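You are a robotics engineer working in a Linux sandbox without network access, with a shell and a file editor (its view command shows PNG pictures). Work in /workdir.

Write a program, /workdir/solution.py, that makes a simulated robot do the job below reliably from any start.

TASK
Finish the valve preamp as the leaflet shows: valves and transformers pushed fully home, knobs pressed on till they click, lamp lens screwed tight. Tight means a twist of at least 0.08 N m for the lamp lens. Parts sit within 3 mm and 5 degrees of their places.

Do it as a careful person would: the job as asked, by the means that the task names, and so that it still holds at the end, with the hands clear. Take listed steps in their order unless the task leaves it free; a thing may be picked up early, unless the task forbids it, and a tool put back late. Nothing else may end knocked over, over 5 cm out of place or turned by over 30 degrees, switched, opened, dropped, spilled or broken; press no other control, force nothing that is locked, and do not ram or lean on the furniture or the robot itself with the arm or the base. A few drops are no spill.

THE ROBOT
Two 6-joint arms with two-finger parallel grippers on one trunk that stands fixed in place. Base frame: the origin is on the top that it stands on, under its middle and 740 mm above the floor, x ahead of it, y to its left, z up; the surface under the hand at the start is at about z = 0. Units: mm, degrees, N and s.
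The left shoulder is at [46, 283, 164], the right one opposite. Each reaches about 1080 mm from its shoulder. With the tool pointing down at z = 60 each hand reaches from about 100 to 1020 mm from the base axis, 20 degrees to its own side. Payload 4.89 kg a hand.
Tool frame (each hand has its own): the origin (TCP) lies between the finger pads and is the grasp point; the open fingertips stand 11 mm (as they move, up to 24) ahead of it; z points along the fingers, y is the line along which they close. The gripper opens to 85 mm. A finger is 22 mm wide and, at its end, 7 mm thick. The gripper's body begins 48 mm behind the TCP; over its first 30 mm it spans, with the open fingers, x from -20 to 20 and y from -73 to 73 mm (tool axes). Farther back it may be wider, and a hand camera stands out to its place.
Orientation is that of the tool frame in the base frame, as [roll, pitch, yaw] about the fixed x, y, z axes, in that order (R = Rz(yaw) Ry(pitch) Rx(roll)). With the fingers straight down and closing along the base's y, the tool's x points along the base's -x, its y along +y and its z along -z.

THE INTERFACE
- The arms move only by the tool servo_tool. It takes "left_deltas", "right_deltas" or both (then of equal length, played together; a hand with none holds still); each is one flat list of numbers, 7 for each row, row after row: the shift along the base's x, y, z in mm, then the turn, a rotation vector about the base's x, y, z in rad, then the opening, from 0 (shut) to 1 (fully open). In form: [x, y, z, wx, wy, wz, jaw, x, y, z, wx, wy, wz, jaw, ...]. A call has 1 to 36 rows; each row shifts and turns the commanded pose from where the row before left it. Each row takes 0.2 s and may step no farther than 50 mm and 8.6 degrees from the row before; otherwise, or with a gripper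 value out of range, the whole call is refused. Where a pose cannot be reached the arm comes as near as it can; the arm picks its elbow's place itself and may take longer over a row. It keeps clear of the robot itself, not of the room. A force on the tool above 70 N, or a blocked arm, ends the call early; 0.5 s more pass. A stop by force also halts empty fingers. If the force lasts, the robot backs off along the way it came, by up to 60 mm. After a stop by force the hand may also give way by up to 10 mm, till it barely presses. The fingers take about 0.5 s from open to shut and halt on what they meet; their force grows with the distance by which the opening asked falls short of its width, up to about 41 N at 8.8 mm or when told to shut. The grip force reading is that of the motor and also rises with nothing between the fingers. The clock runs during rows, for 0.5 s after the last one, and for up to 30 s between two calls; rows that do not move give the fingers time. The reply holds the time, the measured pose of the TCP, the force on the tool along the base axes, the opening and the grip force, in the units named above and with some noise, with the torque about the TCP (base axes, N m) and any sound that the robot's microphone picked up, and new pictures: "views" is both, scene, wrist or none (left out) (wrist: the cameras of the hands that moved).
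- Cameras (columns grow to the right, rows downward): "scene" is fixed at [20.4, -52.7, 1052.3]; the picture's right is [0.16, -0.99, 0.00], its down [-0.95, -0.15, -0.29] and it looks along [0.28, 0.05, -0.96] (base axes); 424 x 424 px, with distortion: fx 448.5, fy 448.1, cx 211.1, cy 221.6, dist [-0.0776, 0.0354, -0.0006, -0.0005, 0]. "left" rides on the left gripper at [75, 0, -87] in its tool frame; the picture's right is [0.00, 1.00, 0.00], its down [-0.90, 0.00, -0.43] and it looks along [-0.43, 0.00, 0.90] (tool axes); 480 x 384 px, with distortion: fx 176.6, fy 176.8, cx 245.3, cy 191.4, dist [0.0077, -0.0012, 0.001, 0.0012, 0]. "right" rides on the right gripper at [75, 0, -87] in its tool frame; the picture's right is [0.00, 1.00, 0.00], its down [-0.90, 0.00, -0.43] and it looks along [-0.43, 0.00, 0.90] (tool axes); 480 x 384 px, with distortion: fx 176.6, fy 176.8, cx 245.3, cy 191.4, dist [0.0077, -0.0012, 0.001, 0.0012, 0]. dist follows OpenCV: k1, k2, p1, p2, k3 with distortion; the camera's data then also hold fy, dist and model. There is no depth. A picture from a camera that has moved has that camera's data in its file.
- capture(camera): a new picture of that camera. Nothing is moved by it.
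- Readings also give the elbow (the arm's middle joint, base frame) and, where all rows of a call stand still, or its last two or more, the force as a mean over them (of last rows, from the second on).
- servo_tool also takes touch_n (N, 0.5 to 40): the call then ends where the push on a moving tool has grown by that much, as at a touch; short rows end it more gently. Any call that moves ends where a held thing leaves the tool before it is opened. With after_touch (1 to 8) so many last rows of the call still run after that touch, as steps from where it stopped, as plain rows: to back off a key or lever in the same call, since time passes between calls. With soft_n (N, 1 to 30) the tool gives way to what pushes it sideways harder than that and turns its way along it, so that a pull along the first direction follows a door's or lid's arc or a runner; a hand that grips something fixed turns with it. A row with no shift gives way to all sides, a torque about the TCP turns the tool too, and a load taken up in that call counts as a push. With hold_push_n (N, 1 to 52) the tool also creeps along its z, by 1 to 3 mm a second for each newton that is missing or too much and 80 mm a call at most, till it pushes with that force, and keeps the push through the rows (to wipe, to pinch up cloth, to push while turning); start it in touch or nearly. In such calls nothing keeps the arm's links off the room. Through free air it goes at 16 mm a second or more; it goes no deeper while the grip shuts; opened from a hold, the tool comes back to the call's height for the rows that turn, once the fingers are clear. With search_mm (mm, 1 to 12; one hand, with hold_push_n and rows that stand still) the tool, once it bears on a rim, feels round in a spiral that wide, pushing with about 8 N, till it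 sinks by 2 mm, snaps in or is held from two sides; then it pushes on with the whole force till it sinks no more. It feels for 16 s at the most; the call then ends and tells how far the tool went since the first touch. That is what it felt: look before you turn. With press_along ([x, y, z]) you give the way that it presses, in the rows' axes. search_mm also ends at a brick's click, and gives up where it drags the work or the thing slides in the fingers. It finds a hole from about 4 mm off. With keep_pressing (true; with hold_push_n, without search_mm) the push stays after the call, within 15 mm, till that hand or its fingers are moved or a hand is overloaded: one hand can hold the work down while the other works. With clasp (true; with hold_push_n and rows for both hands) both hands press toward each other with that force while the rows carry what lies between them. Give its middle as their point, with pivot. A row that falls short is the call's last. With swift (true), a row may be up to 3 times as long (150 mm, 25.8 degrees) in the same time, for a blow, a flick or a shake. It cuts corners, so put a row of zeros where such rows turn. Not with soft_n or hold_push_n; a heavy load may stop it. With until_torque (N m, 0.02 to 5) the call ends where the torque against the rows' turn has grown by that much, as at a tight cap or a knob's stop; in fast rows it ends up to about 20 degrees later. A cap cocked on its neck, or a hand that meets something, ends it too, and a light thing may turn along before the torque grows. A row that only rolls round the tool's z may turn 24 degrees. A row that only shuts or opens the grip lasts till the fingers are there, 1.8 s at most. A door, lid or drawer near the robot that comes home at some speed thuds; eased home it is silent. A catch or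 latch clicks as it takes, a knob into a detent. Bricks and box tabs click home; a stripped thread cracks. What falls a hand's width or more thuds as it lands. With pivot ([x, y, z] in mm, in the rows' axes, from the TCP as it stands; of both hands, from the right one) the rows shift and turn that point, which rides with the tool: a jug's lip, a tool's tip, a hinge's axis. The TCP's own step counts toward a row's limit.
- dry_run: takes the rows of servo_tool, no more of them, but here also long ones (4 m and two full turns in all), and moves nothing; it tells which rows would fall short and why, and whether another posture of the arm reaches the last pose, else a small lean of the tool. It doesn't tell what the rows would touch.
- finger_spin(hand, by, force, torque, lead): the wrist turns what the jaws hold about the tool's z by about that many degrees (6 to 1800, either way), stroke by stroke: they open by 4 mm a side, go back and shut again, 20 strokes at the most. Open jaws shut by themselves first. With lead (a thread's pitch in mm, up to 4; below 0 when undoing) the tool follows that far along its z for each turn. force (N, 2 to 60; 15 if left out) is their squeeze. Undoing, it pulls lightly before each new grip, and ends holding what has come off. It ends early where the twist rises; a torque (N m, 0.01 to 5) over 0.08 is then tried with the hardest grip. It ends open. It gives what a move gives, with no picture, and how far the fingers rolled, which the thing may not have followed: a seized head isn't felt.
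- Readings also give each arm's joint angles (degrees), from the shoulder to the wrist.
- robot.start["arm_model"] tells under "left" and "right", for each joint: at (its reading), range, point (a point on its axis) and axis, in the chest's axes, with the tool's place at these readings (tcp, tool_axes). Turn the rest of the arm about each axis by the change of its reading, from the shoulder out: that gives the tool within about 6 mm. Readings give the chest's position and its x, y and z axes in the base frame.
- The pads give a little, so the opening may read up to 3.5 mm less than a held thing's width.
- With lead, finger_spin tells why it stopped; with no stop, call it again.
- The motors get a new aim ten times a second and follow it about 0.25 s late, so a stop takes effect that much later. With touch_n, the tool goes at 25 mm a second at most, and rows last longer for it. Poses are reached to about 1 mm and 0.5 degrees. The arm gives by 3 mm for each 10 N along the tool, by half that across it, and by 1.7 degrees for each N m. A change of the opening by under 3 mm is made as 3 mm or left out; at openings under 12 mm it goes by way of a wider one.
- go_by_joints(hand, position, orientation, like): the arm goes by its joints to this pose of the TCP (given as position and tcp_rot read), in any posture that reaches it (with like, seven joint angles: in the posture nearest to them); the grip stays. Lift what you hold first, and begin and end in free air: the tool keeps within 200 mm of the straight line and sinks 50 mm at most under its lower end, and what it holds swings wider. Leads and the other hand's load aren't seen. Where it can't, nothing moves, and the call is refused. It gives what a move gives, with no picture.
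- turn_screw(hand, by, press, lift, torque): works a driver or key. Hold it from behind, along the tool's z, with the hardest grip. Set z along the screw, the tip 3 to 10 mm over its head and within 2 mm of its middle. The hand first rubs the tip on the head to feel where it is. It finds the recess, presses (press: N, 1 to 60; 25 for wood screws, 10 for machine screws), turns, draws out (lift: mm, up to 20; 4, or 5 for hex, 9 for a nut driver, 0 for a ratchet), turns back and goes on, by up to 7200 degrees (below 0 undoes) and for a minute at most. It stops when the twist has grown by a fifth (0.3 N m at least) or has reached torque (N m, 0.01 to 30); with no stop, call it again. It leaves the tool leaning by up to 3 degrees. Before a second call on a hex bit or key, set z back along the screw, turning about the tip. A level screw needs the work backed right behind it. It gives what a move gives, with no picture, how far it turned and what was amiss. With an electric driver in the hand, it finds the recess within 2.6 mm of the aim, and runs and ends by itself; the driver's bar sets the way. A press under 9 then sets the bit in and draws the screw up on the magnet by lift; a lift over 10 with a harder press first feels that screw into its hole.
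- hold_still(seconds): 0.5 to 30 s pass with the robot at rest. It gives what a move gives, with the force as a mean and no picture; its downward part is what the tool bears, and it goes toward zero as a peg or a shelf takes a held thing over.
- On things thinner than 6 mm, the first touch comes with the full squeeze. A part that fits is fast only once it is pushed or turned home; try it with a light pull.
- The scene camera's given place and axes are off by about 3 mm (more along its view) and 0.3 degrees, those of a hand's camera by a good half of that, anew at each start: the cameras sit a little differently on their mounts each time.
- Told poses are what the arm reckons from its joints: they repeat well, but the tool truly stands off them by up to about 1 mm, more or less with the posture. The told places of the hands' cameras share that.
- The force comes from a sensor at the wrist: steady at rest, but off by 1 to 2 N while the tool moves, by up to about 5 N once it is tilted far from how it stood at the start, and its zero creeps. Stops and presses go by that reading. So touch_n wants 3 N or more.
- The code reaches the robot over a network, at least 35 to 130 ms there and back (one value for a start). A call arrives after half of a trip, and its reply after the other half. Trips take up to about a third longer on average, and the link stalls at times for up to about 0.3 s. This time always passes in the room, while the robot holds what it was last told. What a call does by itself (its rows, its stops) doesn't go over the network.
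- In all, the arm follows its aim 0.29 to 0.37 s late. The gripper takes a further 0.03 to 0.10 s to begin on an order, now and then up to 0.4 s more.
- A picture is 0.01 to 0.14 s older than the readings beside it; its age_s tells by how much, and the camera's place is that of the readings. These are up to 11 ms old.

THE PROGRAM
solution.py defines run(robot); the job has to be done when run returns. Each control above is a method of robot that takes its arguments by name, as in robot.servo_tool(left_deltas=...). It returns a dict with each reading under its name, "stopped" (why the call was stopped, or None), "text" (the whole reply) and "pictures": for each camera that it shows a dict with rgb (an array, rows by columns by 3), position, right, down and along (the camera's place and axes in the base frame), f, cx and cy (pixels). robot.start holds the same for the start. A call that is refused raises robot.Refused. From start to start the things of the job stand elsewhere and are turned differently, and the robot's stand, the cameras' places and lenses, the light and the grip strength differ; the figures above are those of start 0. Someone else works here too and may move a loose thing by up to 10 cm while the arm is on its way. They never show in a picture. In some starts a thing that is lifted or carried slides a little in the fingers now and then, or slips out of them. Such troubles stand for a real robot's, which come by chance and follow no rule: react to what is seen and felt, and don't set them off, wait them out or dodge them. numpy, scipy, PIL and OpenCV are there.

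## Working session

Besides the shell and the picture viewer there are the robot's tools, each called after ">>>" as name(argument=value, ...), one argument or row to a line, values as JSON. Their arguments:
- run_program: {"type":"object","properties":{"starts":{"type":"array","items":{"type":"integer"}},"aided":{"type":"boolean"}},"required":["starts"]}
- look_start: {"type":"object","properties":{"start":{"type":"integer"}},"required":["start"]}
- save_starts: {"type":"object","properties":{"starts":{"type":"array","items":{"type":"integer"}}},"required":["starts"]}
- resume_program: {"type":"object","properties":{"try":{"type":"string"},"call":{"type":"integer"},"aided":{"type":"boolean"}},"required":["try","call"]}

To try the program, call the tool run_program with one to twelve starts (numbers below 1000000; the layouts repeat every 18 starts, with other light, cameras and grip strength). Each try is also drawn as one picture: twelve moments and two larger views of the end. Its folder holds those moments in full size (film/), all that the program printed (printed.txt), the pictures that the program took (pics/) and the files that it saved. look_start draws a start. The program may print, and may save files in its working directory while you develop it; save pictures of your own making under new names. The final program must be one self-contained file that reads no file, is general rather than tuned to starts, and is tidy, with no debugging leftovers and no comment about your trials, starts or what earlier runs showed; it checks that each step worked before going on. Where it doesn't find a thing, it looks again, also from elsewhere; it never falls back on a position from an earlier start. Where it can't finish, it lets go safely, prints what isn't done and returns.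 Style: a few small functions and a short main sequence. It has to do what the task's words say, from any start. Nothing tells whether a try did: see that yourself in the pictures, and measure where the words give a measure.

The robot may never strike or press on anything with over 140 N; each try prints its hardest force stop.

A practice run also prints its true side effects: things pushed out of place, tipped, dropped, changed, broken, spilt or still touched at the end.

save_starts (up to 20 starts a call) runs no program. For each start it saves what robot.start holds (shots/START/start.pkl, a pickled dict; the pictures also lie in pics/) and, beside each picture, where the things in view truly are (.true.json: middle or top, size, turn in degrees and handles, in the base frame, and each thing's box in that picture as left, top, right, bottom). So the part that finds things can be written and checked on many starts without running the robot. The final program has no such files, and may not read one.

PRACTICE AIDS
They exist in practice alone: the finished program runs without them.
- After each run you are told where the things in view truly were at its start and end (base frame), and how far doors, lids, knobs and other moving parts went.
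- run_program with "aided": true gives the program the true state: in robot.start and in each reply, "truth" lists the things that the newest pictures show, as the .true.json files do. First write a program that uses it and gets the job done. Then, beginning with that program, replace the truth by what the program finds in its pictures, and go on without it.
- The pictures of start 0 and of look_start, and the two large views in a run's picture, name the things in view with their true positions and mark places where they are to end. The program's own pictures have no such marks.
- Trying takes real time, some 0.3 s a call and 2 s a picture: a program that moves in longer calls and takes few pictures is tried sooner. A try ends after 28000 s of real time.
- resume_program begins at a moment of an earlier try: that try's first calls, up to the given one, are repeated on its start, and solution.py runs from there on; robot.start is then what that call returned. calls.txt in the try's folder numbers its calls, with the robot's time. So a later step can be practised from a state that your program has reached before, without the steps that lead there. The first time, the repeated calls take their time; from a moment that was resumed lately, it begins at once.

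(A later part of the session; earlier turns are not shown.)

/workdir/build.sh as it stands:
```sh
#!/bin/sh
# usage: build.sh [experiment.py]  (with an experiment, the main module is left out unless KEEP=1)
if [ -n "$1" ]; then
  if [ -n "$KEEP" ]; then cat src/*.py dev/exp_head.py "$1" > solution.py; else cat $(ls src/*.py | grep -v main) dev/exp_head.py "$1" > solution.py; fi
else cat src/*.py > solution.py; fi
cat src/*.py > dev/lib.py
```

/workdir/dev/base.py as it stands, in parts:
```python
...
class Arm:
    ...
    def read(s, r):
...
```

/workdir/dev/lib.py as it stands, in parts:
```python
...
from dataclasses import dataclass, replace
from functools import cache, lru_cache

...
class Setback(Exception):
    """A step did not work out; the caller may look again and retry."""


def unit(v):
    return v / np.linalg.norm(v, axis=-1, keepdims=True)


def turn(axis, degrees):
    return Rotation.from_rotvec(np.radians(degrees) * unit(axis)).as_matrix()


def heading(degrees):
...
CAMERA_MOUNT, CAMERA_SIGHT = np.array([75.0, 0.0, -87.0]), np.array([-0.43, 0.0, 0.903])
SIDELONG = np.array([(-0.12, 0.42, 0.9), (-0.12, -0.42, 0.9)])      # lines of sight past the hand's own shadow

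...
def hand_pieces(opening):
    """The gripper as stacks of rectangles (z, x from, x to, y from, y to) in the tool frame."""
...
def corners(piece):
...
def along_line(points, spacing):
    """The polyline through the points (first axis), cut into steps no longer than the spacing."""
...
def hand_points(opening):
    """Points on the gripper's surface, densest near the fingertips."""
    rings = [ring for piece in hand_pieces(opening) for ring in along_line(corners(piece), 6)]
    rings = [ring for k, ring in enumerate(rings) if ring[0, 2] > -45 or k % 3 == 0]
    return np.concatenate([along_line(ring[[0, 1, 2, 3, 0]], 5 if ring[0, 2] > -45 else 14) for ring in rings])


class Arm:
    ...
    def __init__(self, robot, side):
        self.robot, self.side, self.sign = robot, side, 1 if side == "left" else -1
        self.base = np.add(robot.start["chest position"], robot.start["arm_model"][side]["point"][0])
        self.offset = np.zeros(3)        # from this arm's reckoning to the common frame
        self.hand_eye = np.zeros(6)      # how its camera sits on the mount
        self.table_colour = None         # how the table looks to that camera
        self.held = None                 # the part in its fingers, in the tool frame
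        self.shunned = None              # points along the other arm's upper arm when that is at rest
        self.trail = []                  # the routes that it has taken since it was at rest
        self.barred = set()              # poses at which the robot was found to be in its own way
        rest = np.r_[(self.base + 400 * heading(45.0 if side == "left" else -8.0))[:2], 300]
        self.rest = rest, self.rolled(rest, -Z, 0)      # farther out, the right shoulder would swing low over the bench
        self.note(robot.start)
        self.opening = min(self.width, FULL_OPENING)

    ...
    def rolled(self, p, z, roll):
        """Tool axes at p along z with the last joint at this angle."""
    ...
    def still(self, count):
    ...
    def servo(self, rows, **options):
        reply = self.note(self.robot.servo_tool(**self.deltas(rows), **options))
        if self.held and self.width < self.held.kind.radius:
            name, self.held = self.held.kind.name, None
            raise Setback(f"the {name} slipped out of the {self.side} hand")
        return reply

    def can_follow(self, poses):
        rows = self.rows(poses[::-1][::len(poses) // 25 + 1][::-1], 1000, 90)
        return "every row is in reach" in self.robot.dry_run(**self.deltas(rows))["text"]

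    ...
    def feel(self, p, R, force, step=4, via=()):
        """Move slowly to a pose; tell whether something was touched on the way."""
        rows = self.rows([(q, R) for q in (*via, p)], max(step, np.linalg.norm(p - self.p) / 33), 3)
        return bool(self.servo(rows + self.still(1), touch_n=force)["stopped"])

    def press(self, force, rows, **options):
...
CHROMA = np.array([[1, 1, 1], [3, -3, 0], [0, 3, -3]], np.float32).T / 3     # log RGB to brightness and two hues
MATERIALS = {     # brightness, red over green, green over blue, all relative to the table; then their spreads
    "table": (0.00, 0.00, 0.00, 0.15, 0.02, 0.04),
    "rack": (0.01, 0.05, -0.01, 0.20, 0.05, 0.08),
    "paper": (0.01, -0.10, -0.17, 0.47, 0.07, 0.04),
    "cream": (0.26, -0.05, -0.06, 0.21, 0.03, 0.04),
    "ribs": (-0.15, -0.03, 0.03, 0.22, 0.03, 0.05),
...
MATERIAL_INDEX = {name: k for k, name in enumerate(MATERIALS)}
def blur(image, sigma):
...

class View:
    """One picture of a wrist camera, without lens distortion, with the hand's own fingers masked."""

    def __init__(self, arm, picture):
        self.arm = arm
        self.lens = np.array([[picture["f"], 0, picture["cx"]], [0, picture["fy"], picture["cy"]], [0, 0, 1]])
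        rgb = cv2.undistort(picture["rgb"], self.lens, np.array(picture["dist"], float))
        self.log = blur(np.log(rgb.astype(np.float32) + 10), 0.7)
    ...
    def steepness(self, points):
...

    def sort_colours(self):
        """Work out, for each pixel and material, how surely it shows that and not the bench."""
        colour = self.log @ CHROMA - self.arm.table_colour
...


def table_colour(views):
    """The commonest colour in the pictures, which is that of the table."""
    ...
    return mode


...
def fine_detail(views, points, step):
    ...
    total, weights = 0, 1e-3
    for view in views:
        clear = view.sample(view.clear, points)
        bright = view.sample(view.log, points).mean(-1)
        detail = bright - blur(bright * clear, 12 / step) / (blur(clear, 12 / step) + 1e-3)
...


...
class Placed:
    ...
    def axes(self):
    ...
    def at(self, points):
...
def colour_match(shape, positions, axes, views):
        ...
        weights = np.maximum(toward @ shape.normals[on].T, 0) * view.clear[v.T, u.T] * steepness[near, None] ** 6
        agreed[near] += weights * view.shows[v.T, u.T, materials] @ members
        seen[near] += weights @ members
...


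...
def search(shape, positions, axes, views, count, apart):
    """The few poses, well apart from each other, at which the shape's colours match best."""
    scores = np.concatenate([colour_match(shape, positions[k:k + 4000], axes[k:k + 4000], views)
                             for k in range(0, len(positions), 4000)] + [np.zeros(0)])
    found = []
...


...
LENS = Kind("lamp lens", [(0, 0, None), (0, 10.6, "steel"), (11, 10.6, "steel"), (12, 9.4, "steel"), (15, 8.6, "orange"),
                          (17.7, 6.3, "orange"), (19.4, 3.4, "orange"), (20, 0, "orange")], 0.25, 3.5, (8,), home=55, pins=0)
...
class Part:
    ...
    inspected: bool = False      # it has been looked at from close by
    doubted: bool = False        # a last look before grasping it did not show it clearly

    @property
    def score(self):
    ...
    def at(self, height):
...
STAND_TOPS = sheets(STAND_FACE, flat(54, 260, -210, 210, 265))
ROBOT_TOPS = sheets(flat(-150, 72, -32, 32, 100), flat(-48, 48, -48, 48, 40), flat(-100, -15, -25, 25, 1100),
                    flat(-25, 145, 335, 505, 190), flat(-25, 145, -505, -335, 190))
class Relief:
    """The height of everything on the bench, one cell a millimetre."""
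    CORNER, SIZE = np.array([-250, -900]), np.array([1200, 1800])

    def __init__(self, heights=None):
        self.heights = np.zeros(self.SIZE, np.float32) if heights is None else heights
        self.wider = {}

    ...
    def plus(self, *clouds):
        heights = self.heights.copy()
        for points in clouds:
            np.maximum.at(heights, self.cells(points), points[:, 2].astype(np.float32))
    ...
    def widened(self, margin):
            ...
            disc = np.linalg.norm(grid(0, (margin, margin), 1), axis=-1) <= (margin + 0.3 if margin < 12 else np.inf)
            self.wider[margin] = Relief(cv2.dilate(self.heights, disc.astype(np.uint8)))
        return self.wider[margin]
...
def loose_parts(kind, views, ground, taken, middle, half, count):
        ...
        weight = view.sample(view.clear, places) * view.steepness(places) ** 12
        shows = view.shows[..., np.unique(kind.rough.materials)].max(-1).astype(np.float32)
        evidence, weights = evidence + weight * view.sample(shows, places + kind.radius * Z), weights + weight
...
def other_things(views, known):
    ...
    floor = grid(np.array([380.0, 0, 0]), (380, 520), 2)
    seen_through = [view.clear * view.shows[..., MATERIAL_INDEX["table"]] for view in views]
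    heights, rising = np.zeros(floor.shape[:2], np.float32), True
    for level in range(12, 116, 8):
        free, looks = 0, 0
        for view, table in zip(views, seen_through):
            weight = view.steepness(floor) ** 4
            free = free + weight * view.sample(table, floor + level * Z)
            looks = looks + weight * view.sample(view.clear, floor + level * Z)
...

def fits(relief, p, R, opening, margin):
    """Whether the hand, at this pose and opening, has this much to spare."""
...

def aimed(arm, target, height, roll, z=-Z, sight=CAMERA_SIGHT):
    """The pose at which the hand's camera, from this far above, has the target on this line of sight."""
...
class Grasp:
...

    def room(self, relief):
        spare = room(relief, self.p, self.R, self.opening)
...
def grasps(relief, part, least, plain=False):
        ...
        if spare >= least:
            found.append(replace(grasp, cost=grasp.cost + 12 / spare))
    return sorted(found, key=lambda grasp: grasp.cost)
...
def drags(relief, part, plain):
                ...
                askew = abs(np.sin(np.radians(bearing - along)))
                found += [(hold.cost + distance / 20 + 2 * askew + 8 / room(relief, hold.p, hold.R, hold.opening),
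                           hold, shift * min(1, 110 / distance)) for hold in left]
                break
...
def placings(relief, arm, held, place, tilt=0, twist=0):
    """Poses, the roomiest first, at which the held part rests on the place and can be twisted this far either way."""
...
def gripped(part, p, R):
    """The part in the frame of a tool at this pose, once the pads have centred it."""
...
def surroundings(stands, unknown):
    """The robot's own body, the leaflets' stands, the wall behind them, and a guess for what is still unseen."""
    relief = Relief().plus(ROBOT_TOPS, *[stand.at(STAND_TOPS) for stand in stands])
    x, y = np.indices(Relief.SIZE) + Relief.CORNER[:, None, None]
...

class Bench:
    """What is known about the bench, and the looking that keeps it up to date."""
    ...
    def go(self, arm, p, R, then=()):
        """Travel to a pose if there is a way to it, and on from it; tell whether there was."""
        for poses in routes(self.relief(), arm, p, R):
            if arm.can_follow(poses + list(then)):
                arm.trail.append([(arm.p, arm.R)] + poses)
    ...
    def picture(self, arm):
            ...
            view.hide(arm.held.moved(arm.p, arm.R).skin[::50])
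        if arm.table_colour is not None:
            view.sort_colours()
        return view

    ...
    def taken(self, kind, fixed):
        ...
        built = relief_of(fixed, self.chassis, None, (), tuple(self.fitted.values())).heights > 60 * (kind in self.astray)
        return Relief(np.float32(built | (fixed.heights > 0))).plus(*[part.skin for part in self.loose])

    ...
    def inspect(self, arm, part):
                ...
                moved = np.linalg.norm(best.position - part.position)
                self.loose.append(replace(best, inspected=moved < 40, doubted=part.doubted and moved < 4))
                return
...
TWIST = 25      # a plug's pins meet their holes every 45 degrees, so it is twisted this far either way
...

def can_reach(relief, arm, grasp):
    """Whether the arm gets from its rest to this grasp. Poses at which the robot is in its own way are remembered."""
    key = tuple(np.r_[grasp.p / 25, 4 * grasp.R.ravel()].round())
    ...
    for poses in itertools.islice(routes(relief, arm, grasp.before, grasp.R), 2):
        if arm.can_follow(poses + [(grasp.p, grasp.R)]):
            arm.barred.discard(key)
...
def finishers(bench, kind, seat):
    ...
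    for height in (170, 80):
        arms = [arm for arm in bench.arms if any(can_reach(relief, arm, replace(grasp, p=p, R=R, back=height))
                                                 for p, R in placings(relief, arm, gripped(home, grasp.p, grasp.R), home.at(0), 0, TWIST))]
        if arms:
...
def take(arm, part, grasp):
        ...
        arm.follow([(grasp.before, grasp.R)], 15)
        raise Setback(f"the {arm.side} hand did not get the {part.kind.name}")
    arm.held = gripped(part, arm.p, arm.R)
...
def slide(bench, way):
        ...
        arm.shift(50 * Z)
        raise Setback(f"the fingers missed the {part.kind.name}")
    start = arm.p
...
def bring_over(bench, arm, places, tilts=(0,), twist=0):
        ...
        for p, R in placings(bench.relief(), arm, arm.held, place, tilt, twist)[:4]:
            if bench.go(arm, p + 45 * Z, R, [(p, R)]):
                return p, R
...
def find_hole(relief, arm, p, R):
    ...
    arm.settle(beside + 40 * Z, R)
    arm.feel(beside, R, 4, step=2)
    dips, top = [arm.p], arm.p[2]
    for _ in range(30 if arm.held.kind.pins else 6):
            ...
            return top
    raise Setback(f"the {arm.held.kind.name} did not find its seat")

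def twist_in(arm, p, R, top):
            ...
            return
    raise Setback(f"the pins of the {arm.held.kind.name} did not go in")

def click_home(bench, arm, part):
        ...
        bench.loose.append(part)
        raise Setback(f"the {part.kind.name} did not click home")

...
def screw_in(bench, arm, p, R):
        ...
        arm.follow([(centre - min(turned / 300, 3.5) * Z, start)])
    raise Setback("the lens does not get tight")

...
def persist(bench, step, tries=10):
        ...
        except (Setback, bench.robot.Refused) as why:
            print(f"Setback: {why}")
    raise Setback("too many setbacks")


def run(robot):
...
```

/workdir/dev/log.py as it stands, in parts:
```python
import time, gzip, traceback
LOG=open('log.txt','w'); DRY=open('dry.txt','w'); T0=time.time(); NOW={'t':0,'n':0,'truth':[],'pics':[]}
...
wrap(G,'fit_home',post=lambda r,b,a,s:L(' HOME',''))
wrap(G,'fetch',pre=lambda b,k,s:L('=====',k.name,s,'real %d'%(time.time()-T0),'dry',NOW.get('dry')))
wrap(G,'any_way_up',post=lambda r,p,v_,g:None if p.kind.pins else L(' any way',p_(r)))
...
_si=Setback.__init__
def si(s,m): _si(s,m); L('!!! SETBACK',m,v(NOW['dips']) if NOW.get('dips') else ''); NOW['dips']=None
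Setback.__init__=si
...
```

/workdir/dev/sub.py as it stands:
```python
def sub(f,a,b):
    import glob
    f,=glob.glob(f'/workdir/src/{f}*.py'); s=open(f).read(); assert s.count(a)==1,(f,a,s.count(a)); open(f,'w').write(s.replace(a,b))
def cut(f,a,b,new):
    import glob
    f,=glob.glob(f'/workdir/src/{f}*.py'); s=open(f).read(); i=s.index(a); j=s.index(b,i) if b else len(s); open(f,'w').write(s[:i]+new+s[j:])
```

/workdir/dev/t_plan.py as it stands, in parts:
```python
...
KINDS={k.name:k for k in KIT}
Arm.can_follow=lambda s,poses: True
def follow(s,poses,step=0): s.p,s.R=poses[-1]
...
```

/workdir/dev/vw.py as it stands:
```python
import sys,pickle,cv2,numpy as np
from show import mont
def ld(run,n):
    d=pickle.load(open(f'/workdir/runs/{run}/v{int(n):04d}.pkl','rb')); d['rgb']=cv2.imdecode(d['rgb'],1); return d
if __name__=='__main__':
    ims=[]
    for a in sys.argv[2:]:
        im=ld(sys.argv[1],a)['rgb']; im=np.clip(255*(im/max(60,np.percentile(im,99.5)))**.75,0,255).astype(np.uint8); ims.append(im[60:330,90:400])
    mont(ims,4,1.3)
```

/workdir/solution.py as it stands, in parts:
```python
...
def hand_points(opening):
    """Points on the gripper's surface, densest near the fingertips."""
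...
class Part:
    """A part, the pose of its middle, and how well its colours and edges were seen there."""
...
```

```bash
cd /workdir; dmesg 2>/dev/null | grep -i -E "oom|killed" | tail -3; python -c "import numpy,cv2; print(numpy.__version__,cv2.__version__)"; grep -n "\.colour\b" src/*.py | grep -i view; cp -r src dev/src_ctx6; cd dev; python - <<'E'
from sub import *
sub('00','''    """A step did not work out; the caller may look again and retry."""
''','''    """A step did not work out; the caller may look again and retry."""


class Mishap(Setback):
    """Something went wrong with a part at the fingers, so that it may have toppled."""

    def __init__(self, kind, what):
        super().__init__(f"the {kind.name} {what}")
        self.kind = kind
''')
sub('00','import cache, lru_cache','import cache, cached_property, lru_cache')
sub('10','''    rings = [ring for piece in hand_pieces(opening) for ring in along_line(corners(piece), 6)]
    rings = [ring for k, ring in enumerate(rings) if ring[0, 2] > -45 or k % 3 == 0]
''','''    pieces = [along_line(corners(piece), 6) for piece in hand_pieces(opening)]
    rings = [ring for piece in pieces for k, ring in enumerate(piece) if ring[0, 2] > -45 or k % 3 == 0]
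    rings += [share * front + (1 - share) * front.mean(0) for front, *_ in pieces[2:] for share in (0.2, 0.6)]
''')
sub('10','''        rest = np.r_[(self.base + 400 * heading(45.0 if side == "left" else -8.0))[:2], 300]
        self.rest = rest, self.rolled(rest, -Z, 0)      # farther out, the right shoulder would swing low over the bench
''','''        rest = np.r_[(self.base + REST[side])[:2], 300]
        self.rest = rest, self.rolled(rest, -Z, 0)
''')
sub('10','''SIDELONG =''','''REST = {"left": 480 * heading(140.0),       # this turns the left shoulder away from the chassis
        "right": 400 * heading(-8.0)}       # farther round, the right shoulder would swing low over the bench
SIDELONG =''')
sub('10','''            name, self.held = self.held.kind.name, None
            raise Setback(f"the {name} slipped out of the {self.side} hand")
''','''            kind, self.held = self.held.kind, None
            raise Mishap(kind, f"slipped out of the {self.side} hand")
''')
sub('10','''    def can_follow(self, poses):
        rows = self.rows(poses[::-1][::len(poses) // 25 + 1][::-1], 1000, 90)
''','''    def can_follow(self, poses, then):
        rows = self.rows([*poses[::-1][::len(poses) // 21 + 1][::-1], *then], 1000, 90)
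''')
sub('10','''        return bool(self.servo(rows + self.still(1), touch_n=force)["stopped"])
''','''        touched = bool(self.servo(rows + self.still(1), touch_n=force)["stopped"])
        if not touched and np.linalg.norm(self.p - p) > 5:
            raise Setback(f"the {self.side} arm fell short")
        return touched
''')
# pictures
cut('20','    def sort_colours','def table_colour','''    @cached_property
    def shows(self):
        """For each pixel and material, how surely it shows that and not the bench (0 to 255)."""
        colour = self.log @ CHROMA - self.arm.table_colour
        wood = self.clear * (np.hypot(colour[..., 1] - 0.04, colour[..., 2]) < 0.08) * (colour[..., 0] > -1.0) + 1e-3
        scale = 4000 / self.origin[2]
        colour[..., 0] -= blur(wood * colour[..., 0], scale) / blur(wood, scale)
        return np.array([material_shares(row) for row in colour])


''')
sub('20','''class View:''','''def material_shares(colours):
    looks = np.array(list(MATERIALS.values()), np.float32)
    distance = (((colours[:, None] - looks[:, :3]) / looks[:, 3:]) ** 2).sum(-1)
    density = (1 + distance / 6) ** -4.5 / looks[:, 3:].prod(1)
    weights = np.where(np.arange(len(looks)) < 2, 1, 0.1).astype(np.float32)      # table and rack are the commonest
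    rivals = (density @ weights)[:, None] - density * weights + 6
    return np.uint8(255 * density / (density + rivals) + 0.5)


class View:''')
sub('40','agreed[near] += weights * view.shows[v.T, u.T, materials] @ members','agreed[near] += weights * view.shows[v.T, u.T, materials] @ members / 255')
sub('40','''positions[k:k + 4000], axes[k:k + 4000], views)
                             for k in range(0, len(positions), 4000)]''','''positions[k:k + 500], axes[k:k + 500], views)
                             for k in range(0, len(positions), 500)]''')
sub('40','''did not show it clearly
''','''did not show it clearly
    balked: tuple = ()           # the grasps that have failed on it
''')
sub('50','.max(-1).astype(np.float32)','.max(-1) / np.float32(255)')
sub('50','''    seen_through = [view.clear * view.shows[..., MATERIAL_INDEX["table"]] for view in views]
''','')
sub('50','''        for view, table in zip(views, seen_through):
            weight = view.steepness(floor) ** 4
''','''        for view in views:
            table, weight = view.clear * view.shows[..., MATERIAL_INDEX["table"]] / 255, view.steepness(floor) ** 4
''')
sub('50','''    CORNER, SIZE = np.array([-250, -900]), np.array([1200, 1800])

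    def __init__(self, heights=None):
        self.heights = np.zeros(self.SIZE, np.float32) if heights is None else heights
''','''    CORNER, SIZE = np.array([-200, -620]), np.array([1100, 1240])

    def __init__(self, heights):
        self.heights = heights.astype(np.float16, copy=False)
''')
sub('50','''        heights = self.heights.copy()
''','''        heights = self.heights.astype(np.float32)
''')
sub('50','''Relief(cv2.dilate(self.heights, disc.astype(np.uint8)))''','''Relief(cv2.dilate(self.heights.astype(np.float32), disc.astype(np.uint8)))''')
cut('70','    relief = Relief().plus(ROBOT','class Bench','''    x, y = np.ogrid[:Relief.SIZE[0], :Relief.SIZE[1]]
    wall = x + Relief.CORNER[0] > max([stand.position[0] + 105 for stand in stands], default=690)
    beyond = np.abs(y + Relief.CORNER[1]) > 520
    heights = np.maximum(np.float32(1100 * wall), np.float32(np.maximum(150 * beyond, unknown)))
    return Relief(heights).plus(ROBOT_TOPS, *[stand.at(STAND_TOPS) for stand in stands])


''')
sub('70','arm.can_follow(poses + list(then))','arm.can_follow(poses, then)')
sub('70','''        if arm.table_colour is not None:
            view.sort_colours()
''','')
sub('70','''        for view in views:
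            view.sort_colours()
''','')
sub('70','Relief(np.float32(built | (fixed.heights > 0)))','Relief(built | (fixed.heights > 0))')
sub('70','''                self.loose.append(replace(best, inspected=moved < 40, doubted=part.doubted and moved < 4))''','''                self.loose.append(replace(best, inspected=moved < 40, doubted=part.doubted and moved < 4, balked=part.balked))''')
# plans
sub('60','''    def room(self, relief):''','''    def penalty(self, part):
        """The extra cost of trying again what has failed on this part."""
        return 10 * sum(np.linalg.norm(self.p - other.p) < 15 and np.trace(self.R.T @ other.R) > 2 for other in part.balked)

    def room(self, relief):''')
sub('60','cost=grasp.cost + 12 / spare))','cost=grasp.cost + grasp.penalty(part) + 12 / spare))')
sub('60','''(hold.cost + distance / 20 + 2 * askew + 8 / room(relief, hold.p, hold.R, hold.opening),
                           hold,''','''(hold.cost + hold.penalty(part) + distance / 20 + 2 * askew + 8 / room(relief, hold.p, hold.R, hold.opening),
                           hold,''')
sub('60','''def aimed(''','''def leeway(p, R, twist):
    """Poses just round those through which a part is lowered to this pose and twisted there."""
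    return [(p + height * Z + 8 * side, turn(Z, by) @ R) for height, by in ((HOVER, 0), (0, twist), (0, -twist)) for side in (X, Y, -X, -Y)]


def aimed(''')
sub('60','''def fits(relief''','''HOVER = 45      # how far above its place a carried part waits


def fits(relief''')
sub('75','''def can_reach(relief, arm, grasp):
    """Whether the arm gets from its rest to this grasp. Poses''','''def can_reach(relief, arm, grasp, then=()):
    """Whether the arm gets from its rest to this grasp and on. Poses''')
sub('75','arm.can_follow(poses + [(grasp.p, grasp.R)])','arm.can_follow(poses, [(grasp.p, grasp.R), *then])')
sub('75','''any(can_reach(relief, arm, replace(grasp, p=p, R=R, back=height))
                                                 for p, R in placings(relief, arm, gripped(home, grasp.p, grasp.R), home.at(0), 0, TWIST))]''','''any(
            can_reach(relief, arm, replace(grasp, p=p, R=R, back=height), leeway(p, R, TWIST))
            for p, R in placings(relief, arm, gripped(home, grasp.p, grasp.R), home.at(0), 0, TWIST))]''')
# work
sub('80','''        raise Setback(f"the {arm.side} hand did not get the {part.kind.name}")''','''        part.balked += (grasp,)
        raise Mishap(part.kind, f"did not come into the {arm.side} hand")''')
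sub('80','''        raise Setback(f"the fingers missed the {part.kind.name}")''','''        part.balked += (hold,)
        raise Mishap(part.kind, "was not under the fingertips")''')
sub('80','bench.go(arm, p + 45 * Z, R, [(p, R)])','bench.go(arm, p + HOVER * Z, R, leeway(p, R, twist))')
sub('80','''    arm.feel(beside, R, 4, step=2)
''','''    if not arm.feel(beside - 5 * Z, R, 4, step=2) or arm.p[2] > p[2] + 28:
        raise Mishap(arm.held.kind, "did not come down on its seat")
''')
sub('80','raise Setback(f"the {arm.held.kind.name} did not find its seat")','raise Mishap(arm.held.kind, "did not find its seat")')
sub('80','raise Setback(f"the pins of the {arm.held.kind.name} did not go in")','raise Mishap(arm.held.kind, "did not drop into its socket")')
sub('80','raise Setback(f"the {part.kind.name} did not click home")','raise Mishap(part.kind, "did not click home")')
sub('80','raise Setback("the lens does not get tight")','raise Mishap(LENS, "does not get tight")')
sub('90','''            print(f"Setback: {why}")
''','''            print(f"Setback: {why}")
            if isinstance(why, Mishap):
                bench.astray.add(why.kind)
''')
E
cd ..; ./build.sh; grep -n "sort_colours\|\.colour\b\|Relief(" dev/*.py | grep -v "lib.py" | cut -c1-140
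```

```text
2.3.5 4.12.0
src/20_view.py:82:        self.colour = colour
dev/e3.py:4:        loose=[(p.kind.name,p.position,p.axes,p.colour,p.edge) for p in b.loose],offset=b.arms[1].offset)
dev/e3.py:16:    for p in b.loose: print(p.kind.name[:5],p.position.round().astype(int),'%.2f %.2f'%(p.colour,p.edge),end='; ')
dev/e4.py:11:                mine=reaches(Relief().plus(ROBOT_TOPS) if 0 else REL,a,p,Rm) and fits(REL,p,Rm,36,3)
dev/e4.py:16:REL=Relief().plus(ROBOT_TOPS)
dev/e6.py:2:    b=Bench(robot); b.park_both(); out=[]; rnd=np.random.default_rng(0); rel=Relief().plus(ROBOT_TOPS)
dev/log.py:38:    P=lambda p:(p.kind.name,p.position,p.axes,p.colour,p.edge)
dev/log.py:41:def p_(p): return f"{p.kind.name[:5]}{v(p.position,0)} ax{v(p.axis,2)} c{p.colour:.2f} e{p.edge:.2f}"
dev/off.py:18:            for v in D[k]: v.sort_colours()
dev/rv.py:8:    b.fixed=Relief(S['fixed'].astype(np.float32)); b.chassis=Placed(*S['chassis']); b.rack=Placed(*S['rack']); b.deck=S['deck']
dev/rv.py:15:    v=View(a,d); v.hide_hand(o); v.sort_colours(); v.truth=d['truth']; return v
dev/t.py:11:        S=np.concatenate([v.sample(v.colour,P)[0] for v in nearest(V,c,3)]); L.append(S); print(n,x['name'],S.mean(0),S.std(0))
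dev/t_det.py:7:    return rack,st,Relief().plus(D['chassis'].at(CHASSIS_TOPS),rack.at(RACK_TOPS),ROBOT_TOPS,*[s.at(STAND_TOPS) for s in st])
dev/t_det.py:13:    block=Relief().plus(D['chassis'].at(CHASSIS_TOPS),ROBOT_TOPS,*[s.at(STAND_TOPS)+50*Z for s in st],*[p.skin for p in part
dev/t_hull.py:10:    H=Relief().plus(o).heights
dev/t_mat.py:11:            pts=(p+sh.points[w]@ax.T)[None]; col=v.sample(v.colour,pts)[0]; ok=v.sample(v.clear,pts)[0]>.99
dev/t_mat.py:19:            ok=(v.sample(v.clear,pts)[0]>.99)&(v.steepness(pts[0])>.7); acc[m].append(v.sample(v.colour,pts)[0][ok])
dev/t_plan.py:10:    h=S['fixed'].astype(np.float32); h[:330,800:1000]=0; b.fixed=Relief(h).plus(ROBOT_TOPS)
dev/t_re.py:9:    r=c(s,kind,*a); print(kind.name,[(p.position.round().tolist(),p.axis.round(1).tolist(),round(p.colour,2),round(p.edge,2),r
dev/t_state.py:8:        loose=[(p.kind.name,p.position,p.axes,p.colour,p.edge) for p in b.loose]),gzip.open(f'data/state{n}.pkl.gz','wb'))
dev/t_up.py:11:                out.append(f"{kind.name[:4]} t{t['tilt']} up {F[0].score:.2f} dn {F[1].score:.2f} ly {ly.score:.2f} (c{F[0].c
```

```bash
cd /workdir/dev; sed -i 's/            for v in D\[k\]: v.sort_colours()/            pass/' off.py; cat >> off.py <<'E'
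def crop(h): return h[50:1150,280:1520] if h.shape[0]==1200 else h
E
sed -i "s/ v.sort_colours();//; s/Relief(S\['fixed'\].astype(np.float32))/Relief(crop(S['fixed']))/" rv.py; sed -i "s/b.fixed=Relief(h).plus/b.fixed=Relief(crop(h)).plus/; s/lambda s,poses: True/lambda s,poses,then: True/" t_plan.py
grep -n "self.colour = colour" ../src/20_view.py; (python t_plan.py 0 1 2 3 4 5 6 7 8 > /tmp/p1.txt 2>&1 & python t_plan.py 9 10 11 12 13 14 15 16 17 > /tmp/p2.txt 2>&1; wait); cat /tmp/p1.txt /tmp/p2.txt | sed 's/ lean0//g; s/lay[0-9]* | //g; s/\. / /g' | cut -c1-700
```

```text
0 17s/1 sho@283,-71 l room8 lean25 | met@314,-206 r room8 lean7 carry[181 -79.] | met@287,6 r room5 lean14 carry[ 136 -114.] | MIC IN room3 | red@485,75 l room5 lean13 | turn[-45, 45]
1 15s/1 L:DRIVER | sho@319,116 r room8 lean9 slide[-64   0.] | sho@262,116 l room3 lean9 | MIC IN room3 | red@436,-139 r room5 lean3 out[-6 10.] | L:MIC IN | L:first shaft | kno@483,210 r room3 | lam@299,-96 r room8 carry[160 -20.] | turn[-45, 45]
2 22s/4 L:DRIVER | red@215,76 r room8 lean2 carry[153   3.] out[ -6 -10.] | sho@307,76 r room5 lean12 slide[-104    0.] | sho@214,76 l room3 lean28 out[ -6 -10.] | L:GAIN B | MIC IN room3 | blu@325,-165 l room3 lean27 carry[ 144 -144.] | kno@432,65 r room5 | second shaft room3 | L:second shaft | kno@428,143 r room5 lean15 carry[101 165.] | turn[-45, 45]
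3 20s/2 sho@284,-164 l room8 lean25 | sho@431,29 r room3 lean12 slide[-110    0.] | sho@332,29 r room3 lean12 slide[-80   0.] | sho@260,29 l room5 lean14 out[-12   0.] | met@280,-24 l room3 lean12 | MIC IN room3 | kno@149,-232 r room8 lean15 carry[158 -24.] | kno@616,-165 r room5 lean15 carry[158 -24.] | turn[-45, 45]
4 20s/2 met@312,29 r room5 lean26 slide[110   0.] | met@411,29 r room5 lean26 slide[88  0.] | met@491,29 r room5 lean6 carry[178  70.] | red@513,-109 r room8 lean2 slide[  1 -88.] | MIC IN room3 | red@514,-189 r room8 lean25 | L:MIC IN | L:LINE OUT | kno@251,10 r room8 carry[160 -20.] | turn[-45, 45]
5 16s/1 sho@75,-77 r room8 lean1 out[12  0.] | L:DRIVER | met@312,-169 r room8 lean14 slide[-88   1.] | met@233,-167 l room8 lean8 | MIC IN room3 | blu@382,-165 l room3 lean25 | second shaft room3 | L:second shaft | turn[-45, 45]
6 22s/2 sho@342,-25 r room5 lean14 slide[103  11.] | sho@436,-15 l room5 lean14 | L:GAIN A | met@126,-300 r room8 lean17 out[-6 10.] | L:GAIN B | MIC IN room3 | L:MIC IN | kno@202,-235 r room8 lean15 carry[101 155.] | kno@104,-6 r room8 lean15 carry[101 165.] | turn[-45, 45]
7 31s/6 sho@522,28 r room8 lean3 slide[-12 109.] | sho@461,54 r room5 lean12 slide[22 -9.] | sho@511,126 l room3 lean12 | sho@481,46 l room8 lean12 | red@327,24 r room8 lean25 slide[-80   2.] | red@255,26 r room5 lean14 carry[155   1.] out[ -6 -10.] | MIC IN room3 | lam@483,129 r room8 lean30 carry[165 -12.] | turn[-45, 45]
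8 19s/2 tal@630,-188 l room5 lean14 | sho@464,24 l room8 lean25 | met@285,-223 l room8 lean7 out[-12   0.] | red@358,26 r room5 lean25 slide[-110    0.] | red@259,26 r room5 lean25 slide[-22   9.] | MIC IN room3 | red@239,34 l room3 lean12 out[ -6 -10.] | turn[-45, 45]
9 15s/2 sho@342,-124 l room3 lean11 | met@534,-65 l room5 lean4 | MIC IN room3 | L:MIC IN | L:first shaft | turn[-45, 45]
10 16s/1 sho@284,-108 l room8 lean14 | met@292,-228 l room8 lean9 carry[185 115.] | MIC IN room3 | L:MIC IN | blu@369,24 r room8 lean25 slide[110   2.] | blu@468,26 l room5 lean25 | kno@270,12 r room8 carry[ 140 -160.] | turn[-45, 45]
11 18s/2 sho@281,-30 l room8 lean13 | sho@351,25 r room5 lean13 slide[-96   0.] | sho@264,25 l room3 lean10 out[-12   0.] | met@558,-150 r room5 lean25 slide[ -0 -32.] | met@558,-179 r room8 lean13 carry[168 155.] | MIC IN room3 | blu@407,-210 l room3 lean25 | turn[-45, 45]
12 18s/2 L:GAIN A | met@504,116 r room3 lean12 carry[ 152 -148.] | MIC IN room3 | red@443,-121 r room3 lean12 | L:MIC IN | L:first shaft | L:second shaft | kno@98,2 r room8 lean15 carry[162 -16.] | turn[-45, 45]
13 25s/3 met@372,-218 r room5 lean12 slide[-79  15.] | met@301,-205 l room3 lean2 | met@433,-258 r room5 lean17 carry[166 -44.] out[ 0 12.] | red@485,24 r room8 lean4 slide[24  0.] | MIC IN room3 | kno@163,-243 r room8 lean15 carry[158 -24.] | turn[-45, 45]
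14 14s/2 sho@284,-102 r room8 lean26 | L:DRIVER | L:GAIN B | MIC IN room3 | blu@479,32 l room3 lean12 | kno@371,-203 r room5 | kno@368,16 r room5 | turn[-45, 45]
15 18s/2 L:RECTIFIER | sho@489,81 l room5 lean14 | sho@279,74 r room5 lean14 slide[-22 -10.] | sho@260,64 l room5 lean1 | met@286,-108 l room5 lean18 | met@599,-118 r room3 lean22 carry[196 -64.] | MIC IN room3 | turn[-45, 45]
16 22s/2 sho@284,45 l room8 lean13 | met@433,-199 r room5 lean14 slide[ 0 24.] | met@433,-178 r room3 lean8 carry[188  -5.] | MIC IN room3 | kno@376,63 r room5 carry[162   3.] | kno@251,-31 r room8 carry[160   0.] | turn[-45, 45]
17 21s/2 sho@388,124 r room5 lean14 slide[-110    0.] | sho@289,124 r room8 lean26 slide[-40   4.] | sho@253,127 l room5 lean7 out[ -6 -10.] | L:GAIN B | MIC IN room3 | L:MIC IN | L:first shaft | turn[-45, 45]
```

```bash
cd /workdir; python - <<'E'
s=open('dev/log.py').read()
s=s.replace("import time, gzip, traceback","import time, gzip, traceback, resource")
s=s.replace("'dry',NOW.get('dry')))","'dry',NOW.get('dry'),'MB',resource.getrusage(resource.RUSAGE_SELF).ru_maxrss//1024,'cpu %d'%time.process_time()))")
s=s.replace("def si(s,m): _si(s,m)","def si(s,m): _si(s,m)")
open('dev/log.py','w').write(s)
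E
KEEP=1 ./build.sh dev/log.py; python -c "import ast;ast.parse(open('solution.py').read())"
nohup sh -c 'while true; do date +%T; free -m | sed -n 2p; ps -eo rss,pcpu,args --sort=-rss | head -4 | cut -c1-100; sleep 60; done' > /tmp/mem.txt 2>&1 &
```

```text
(no output)
```

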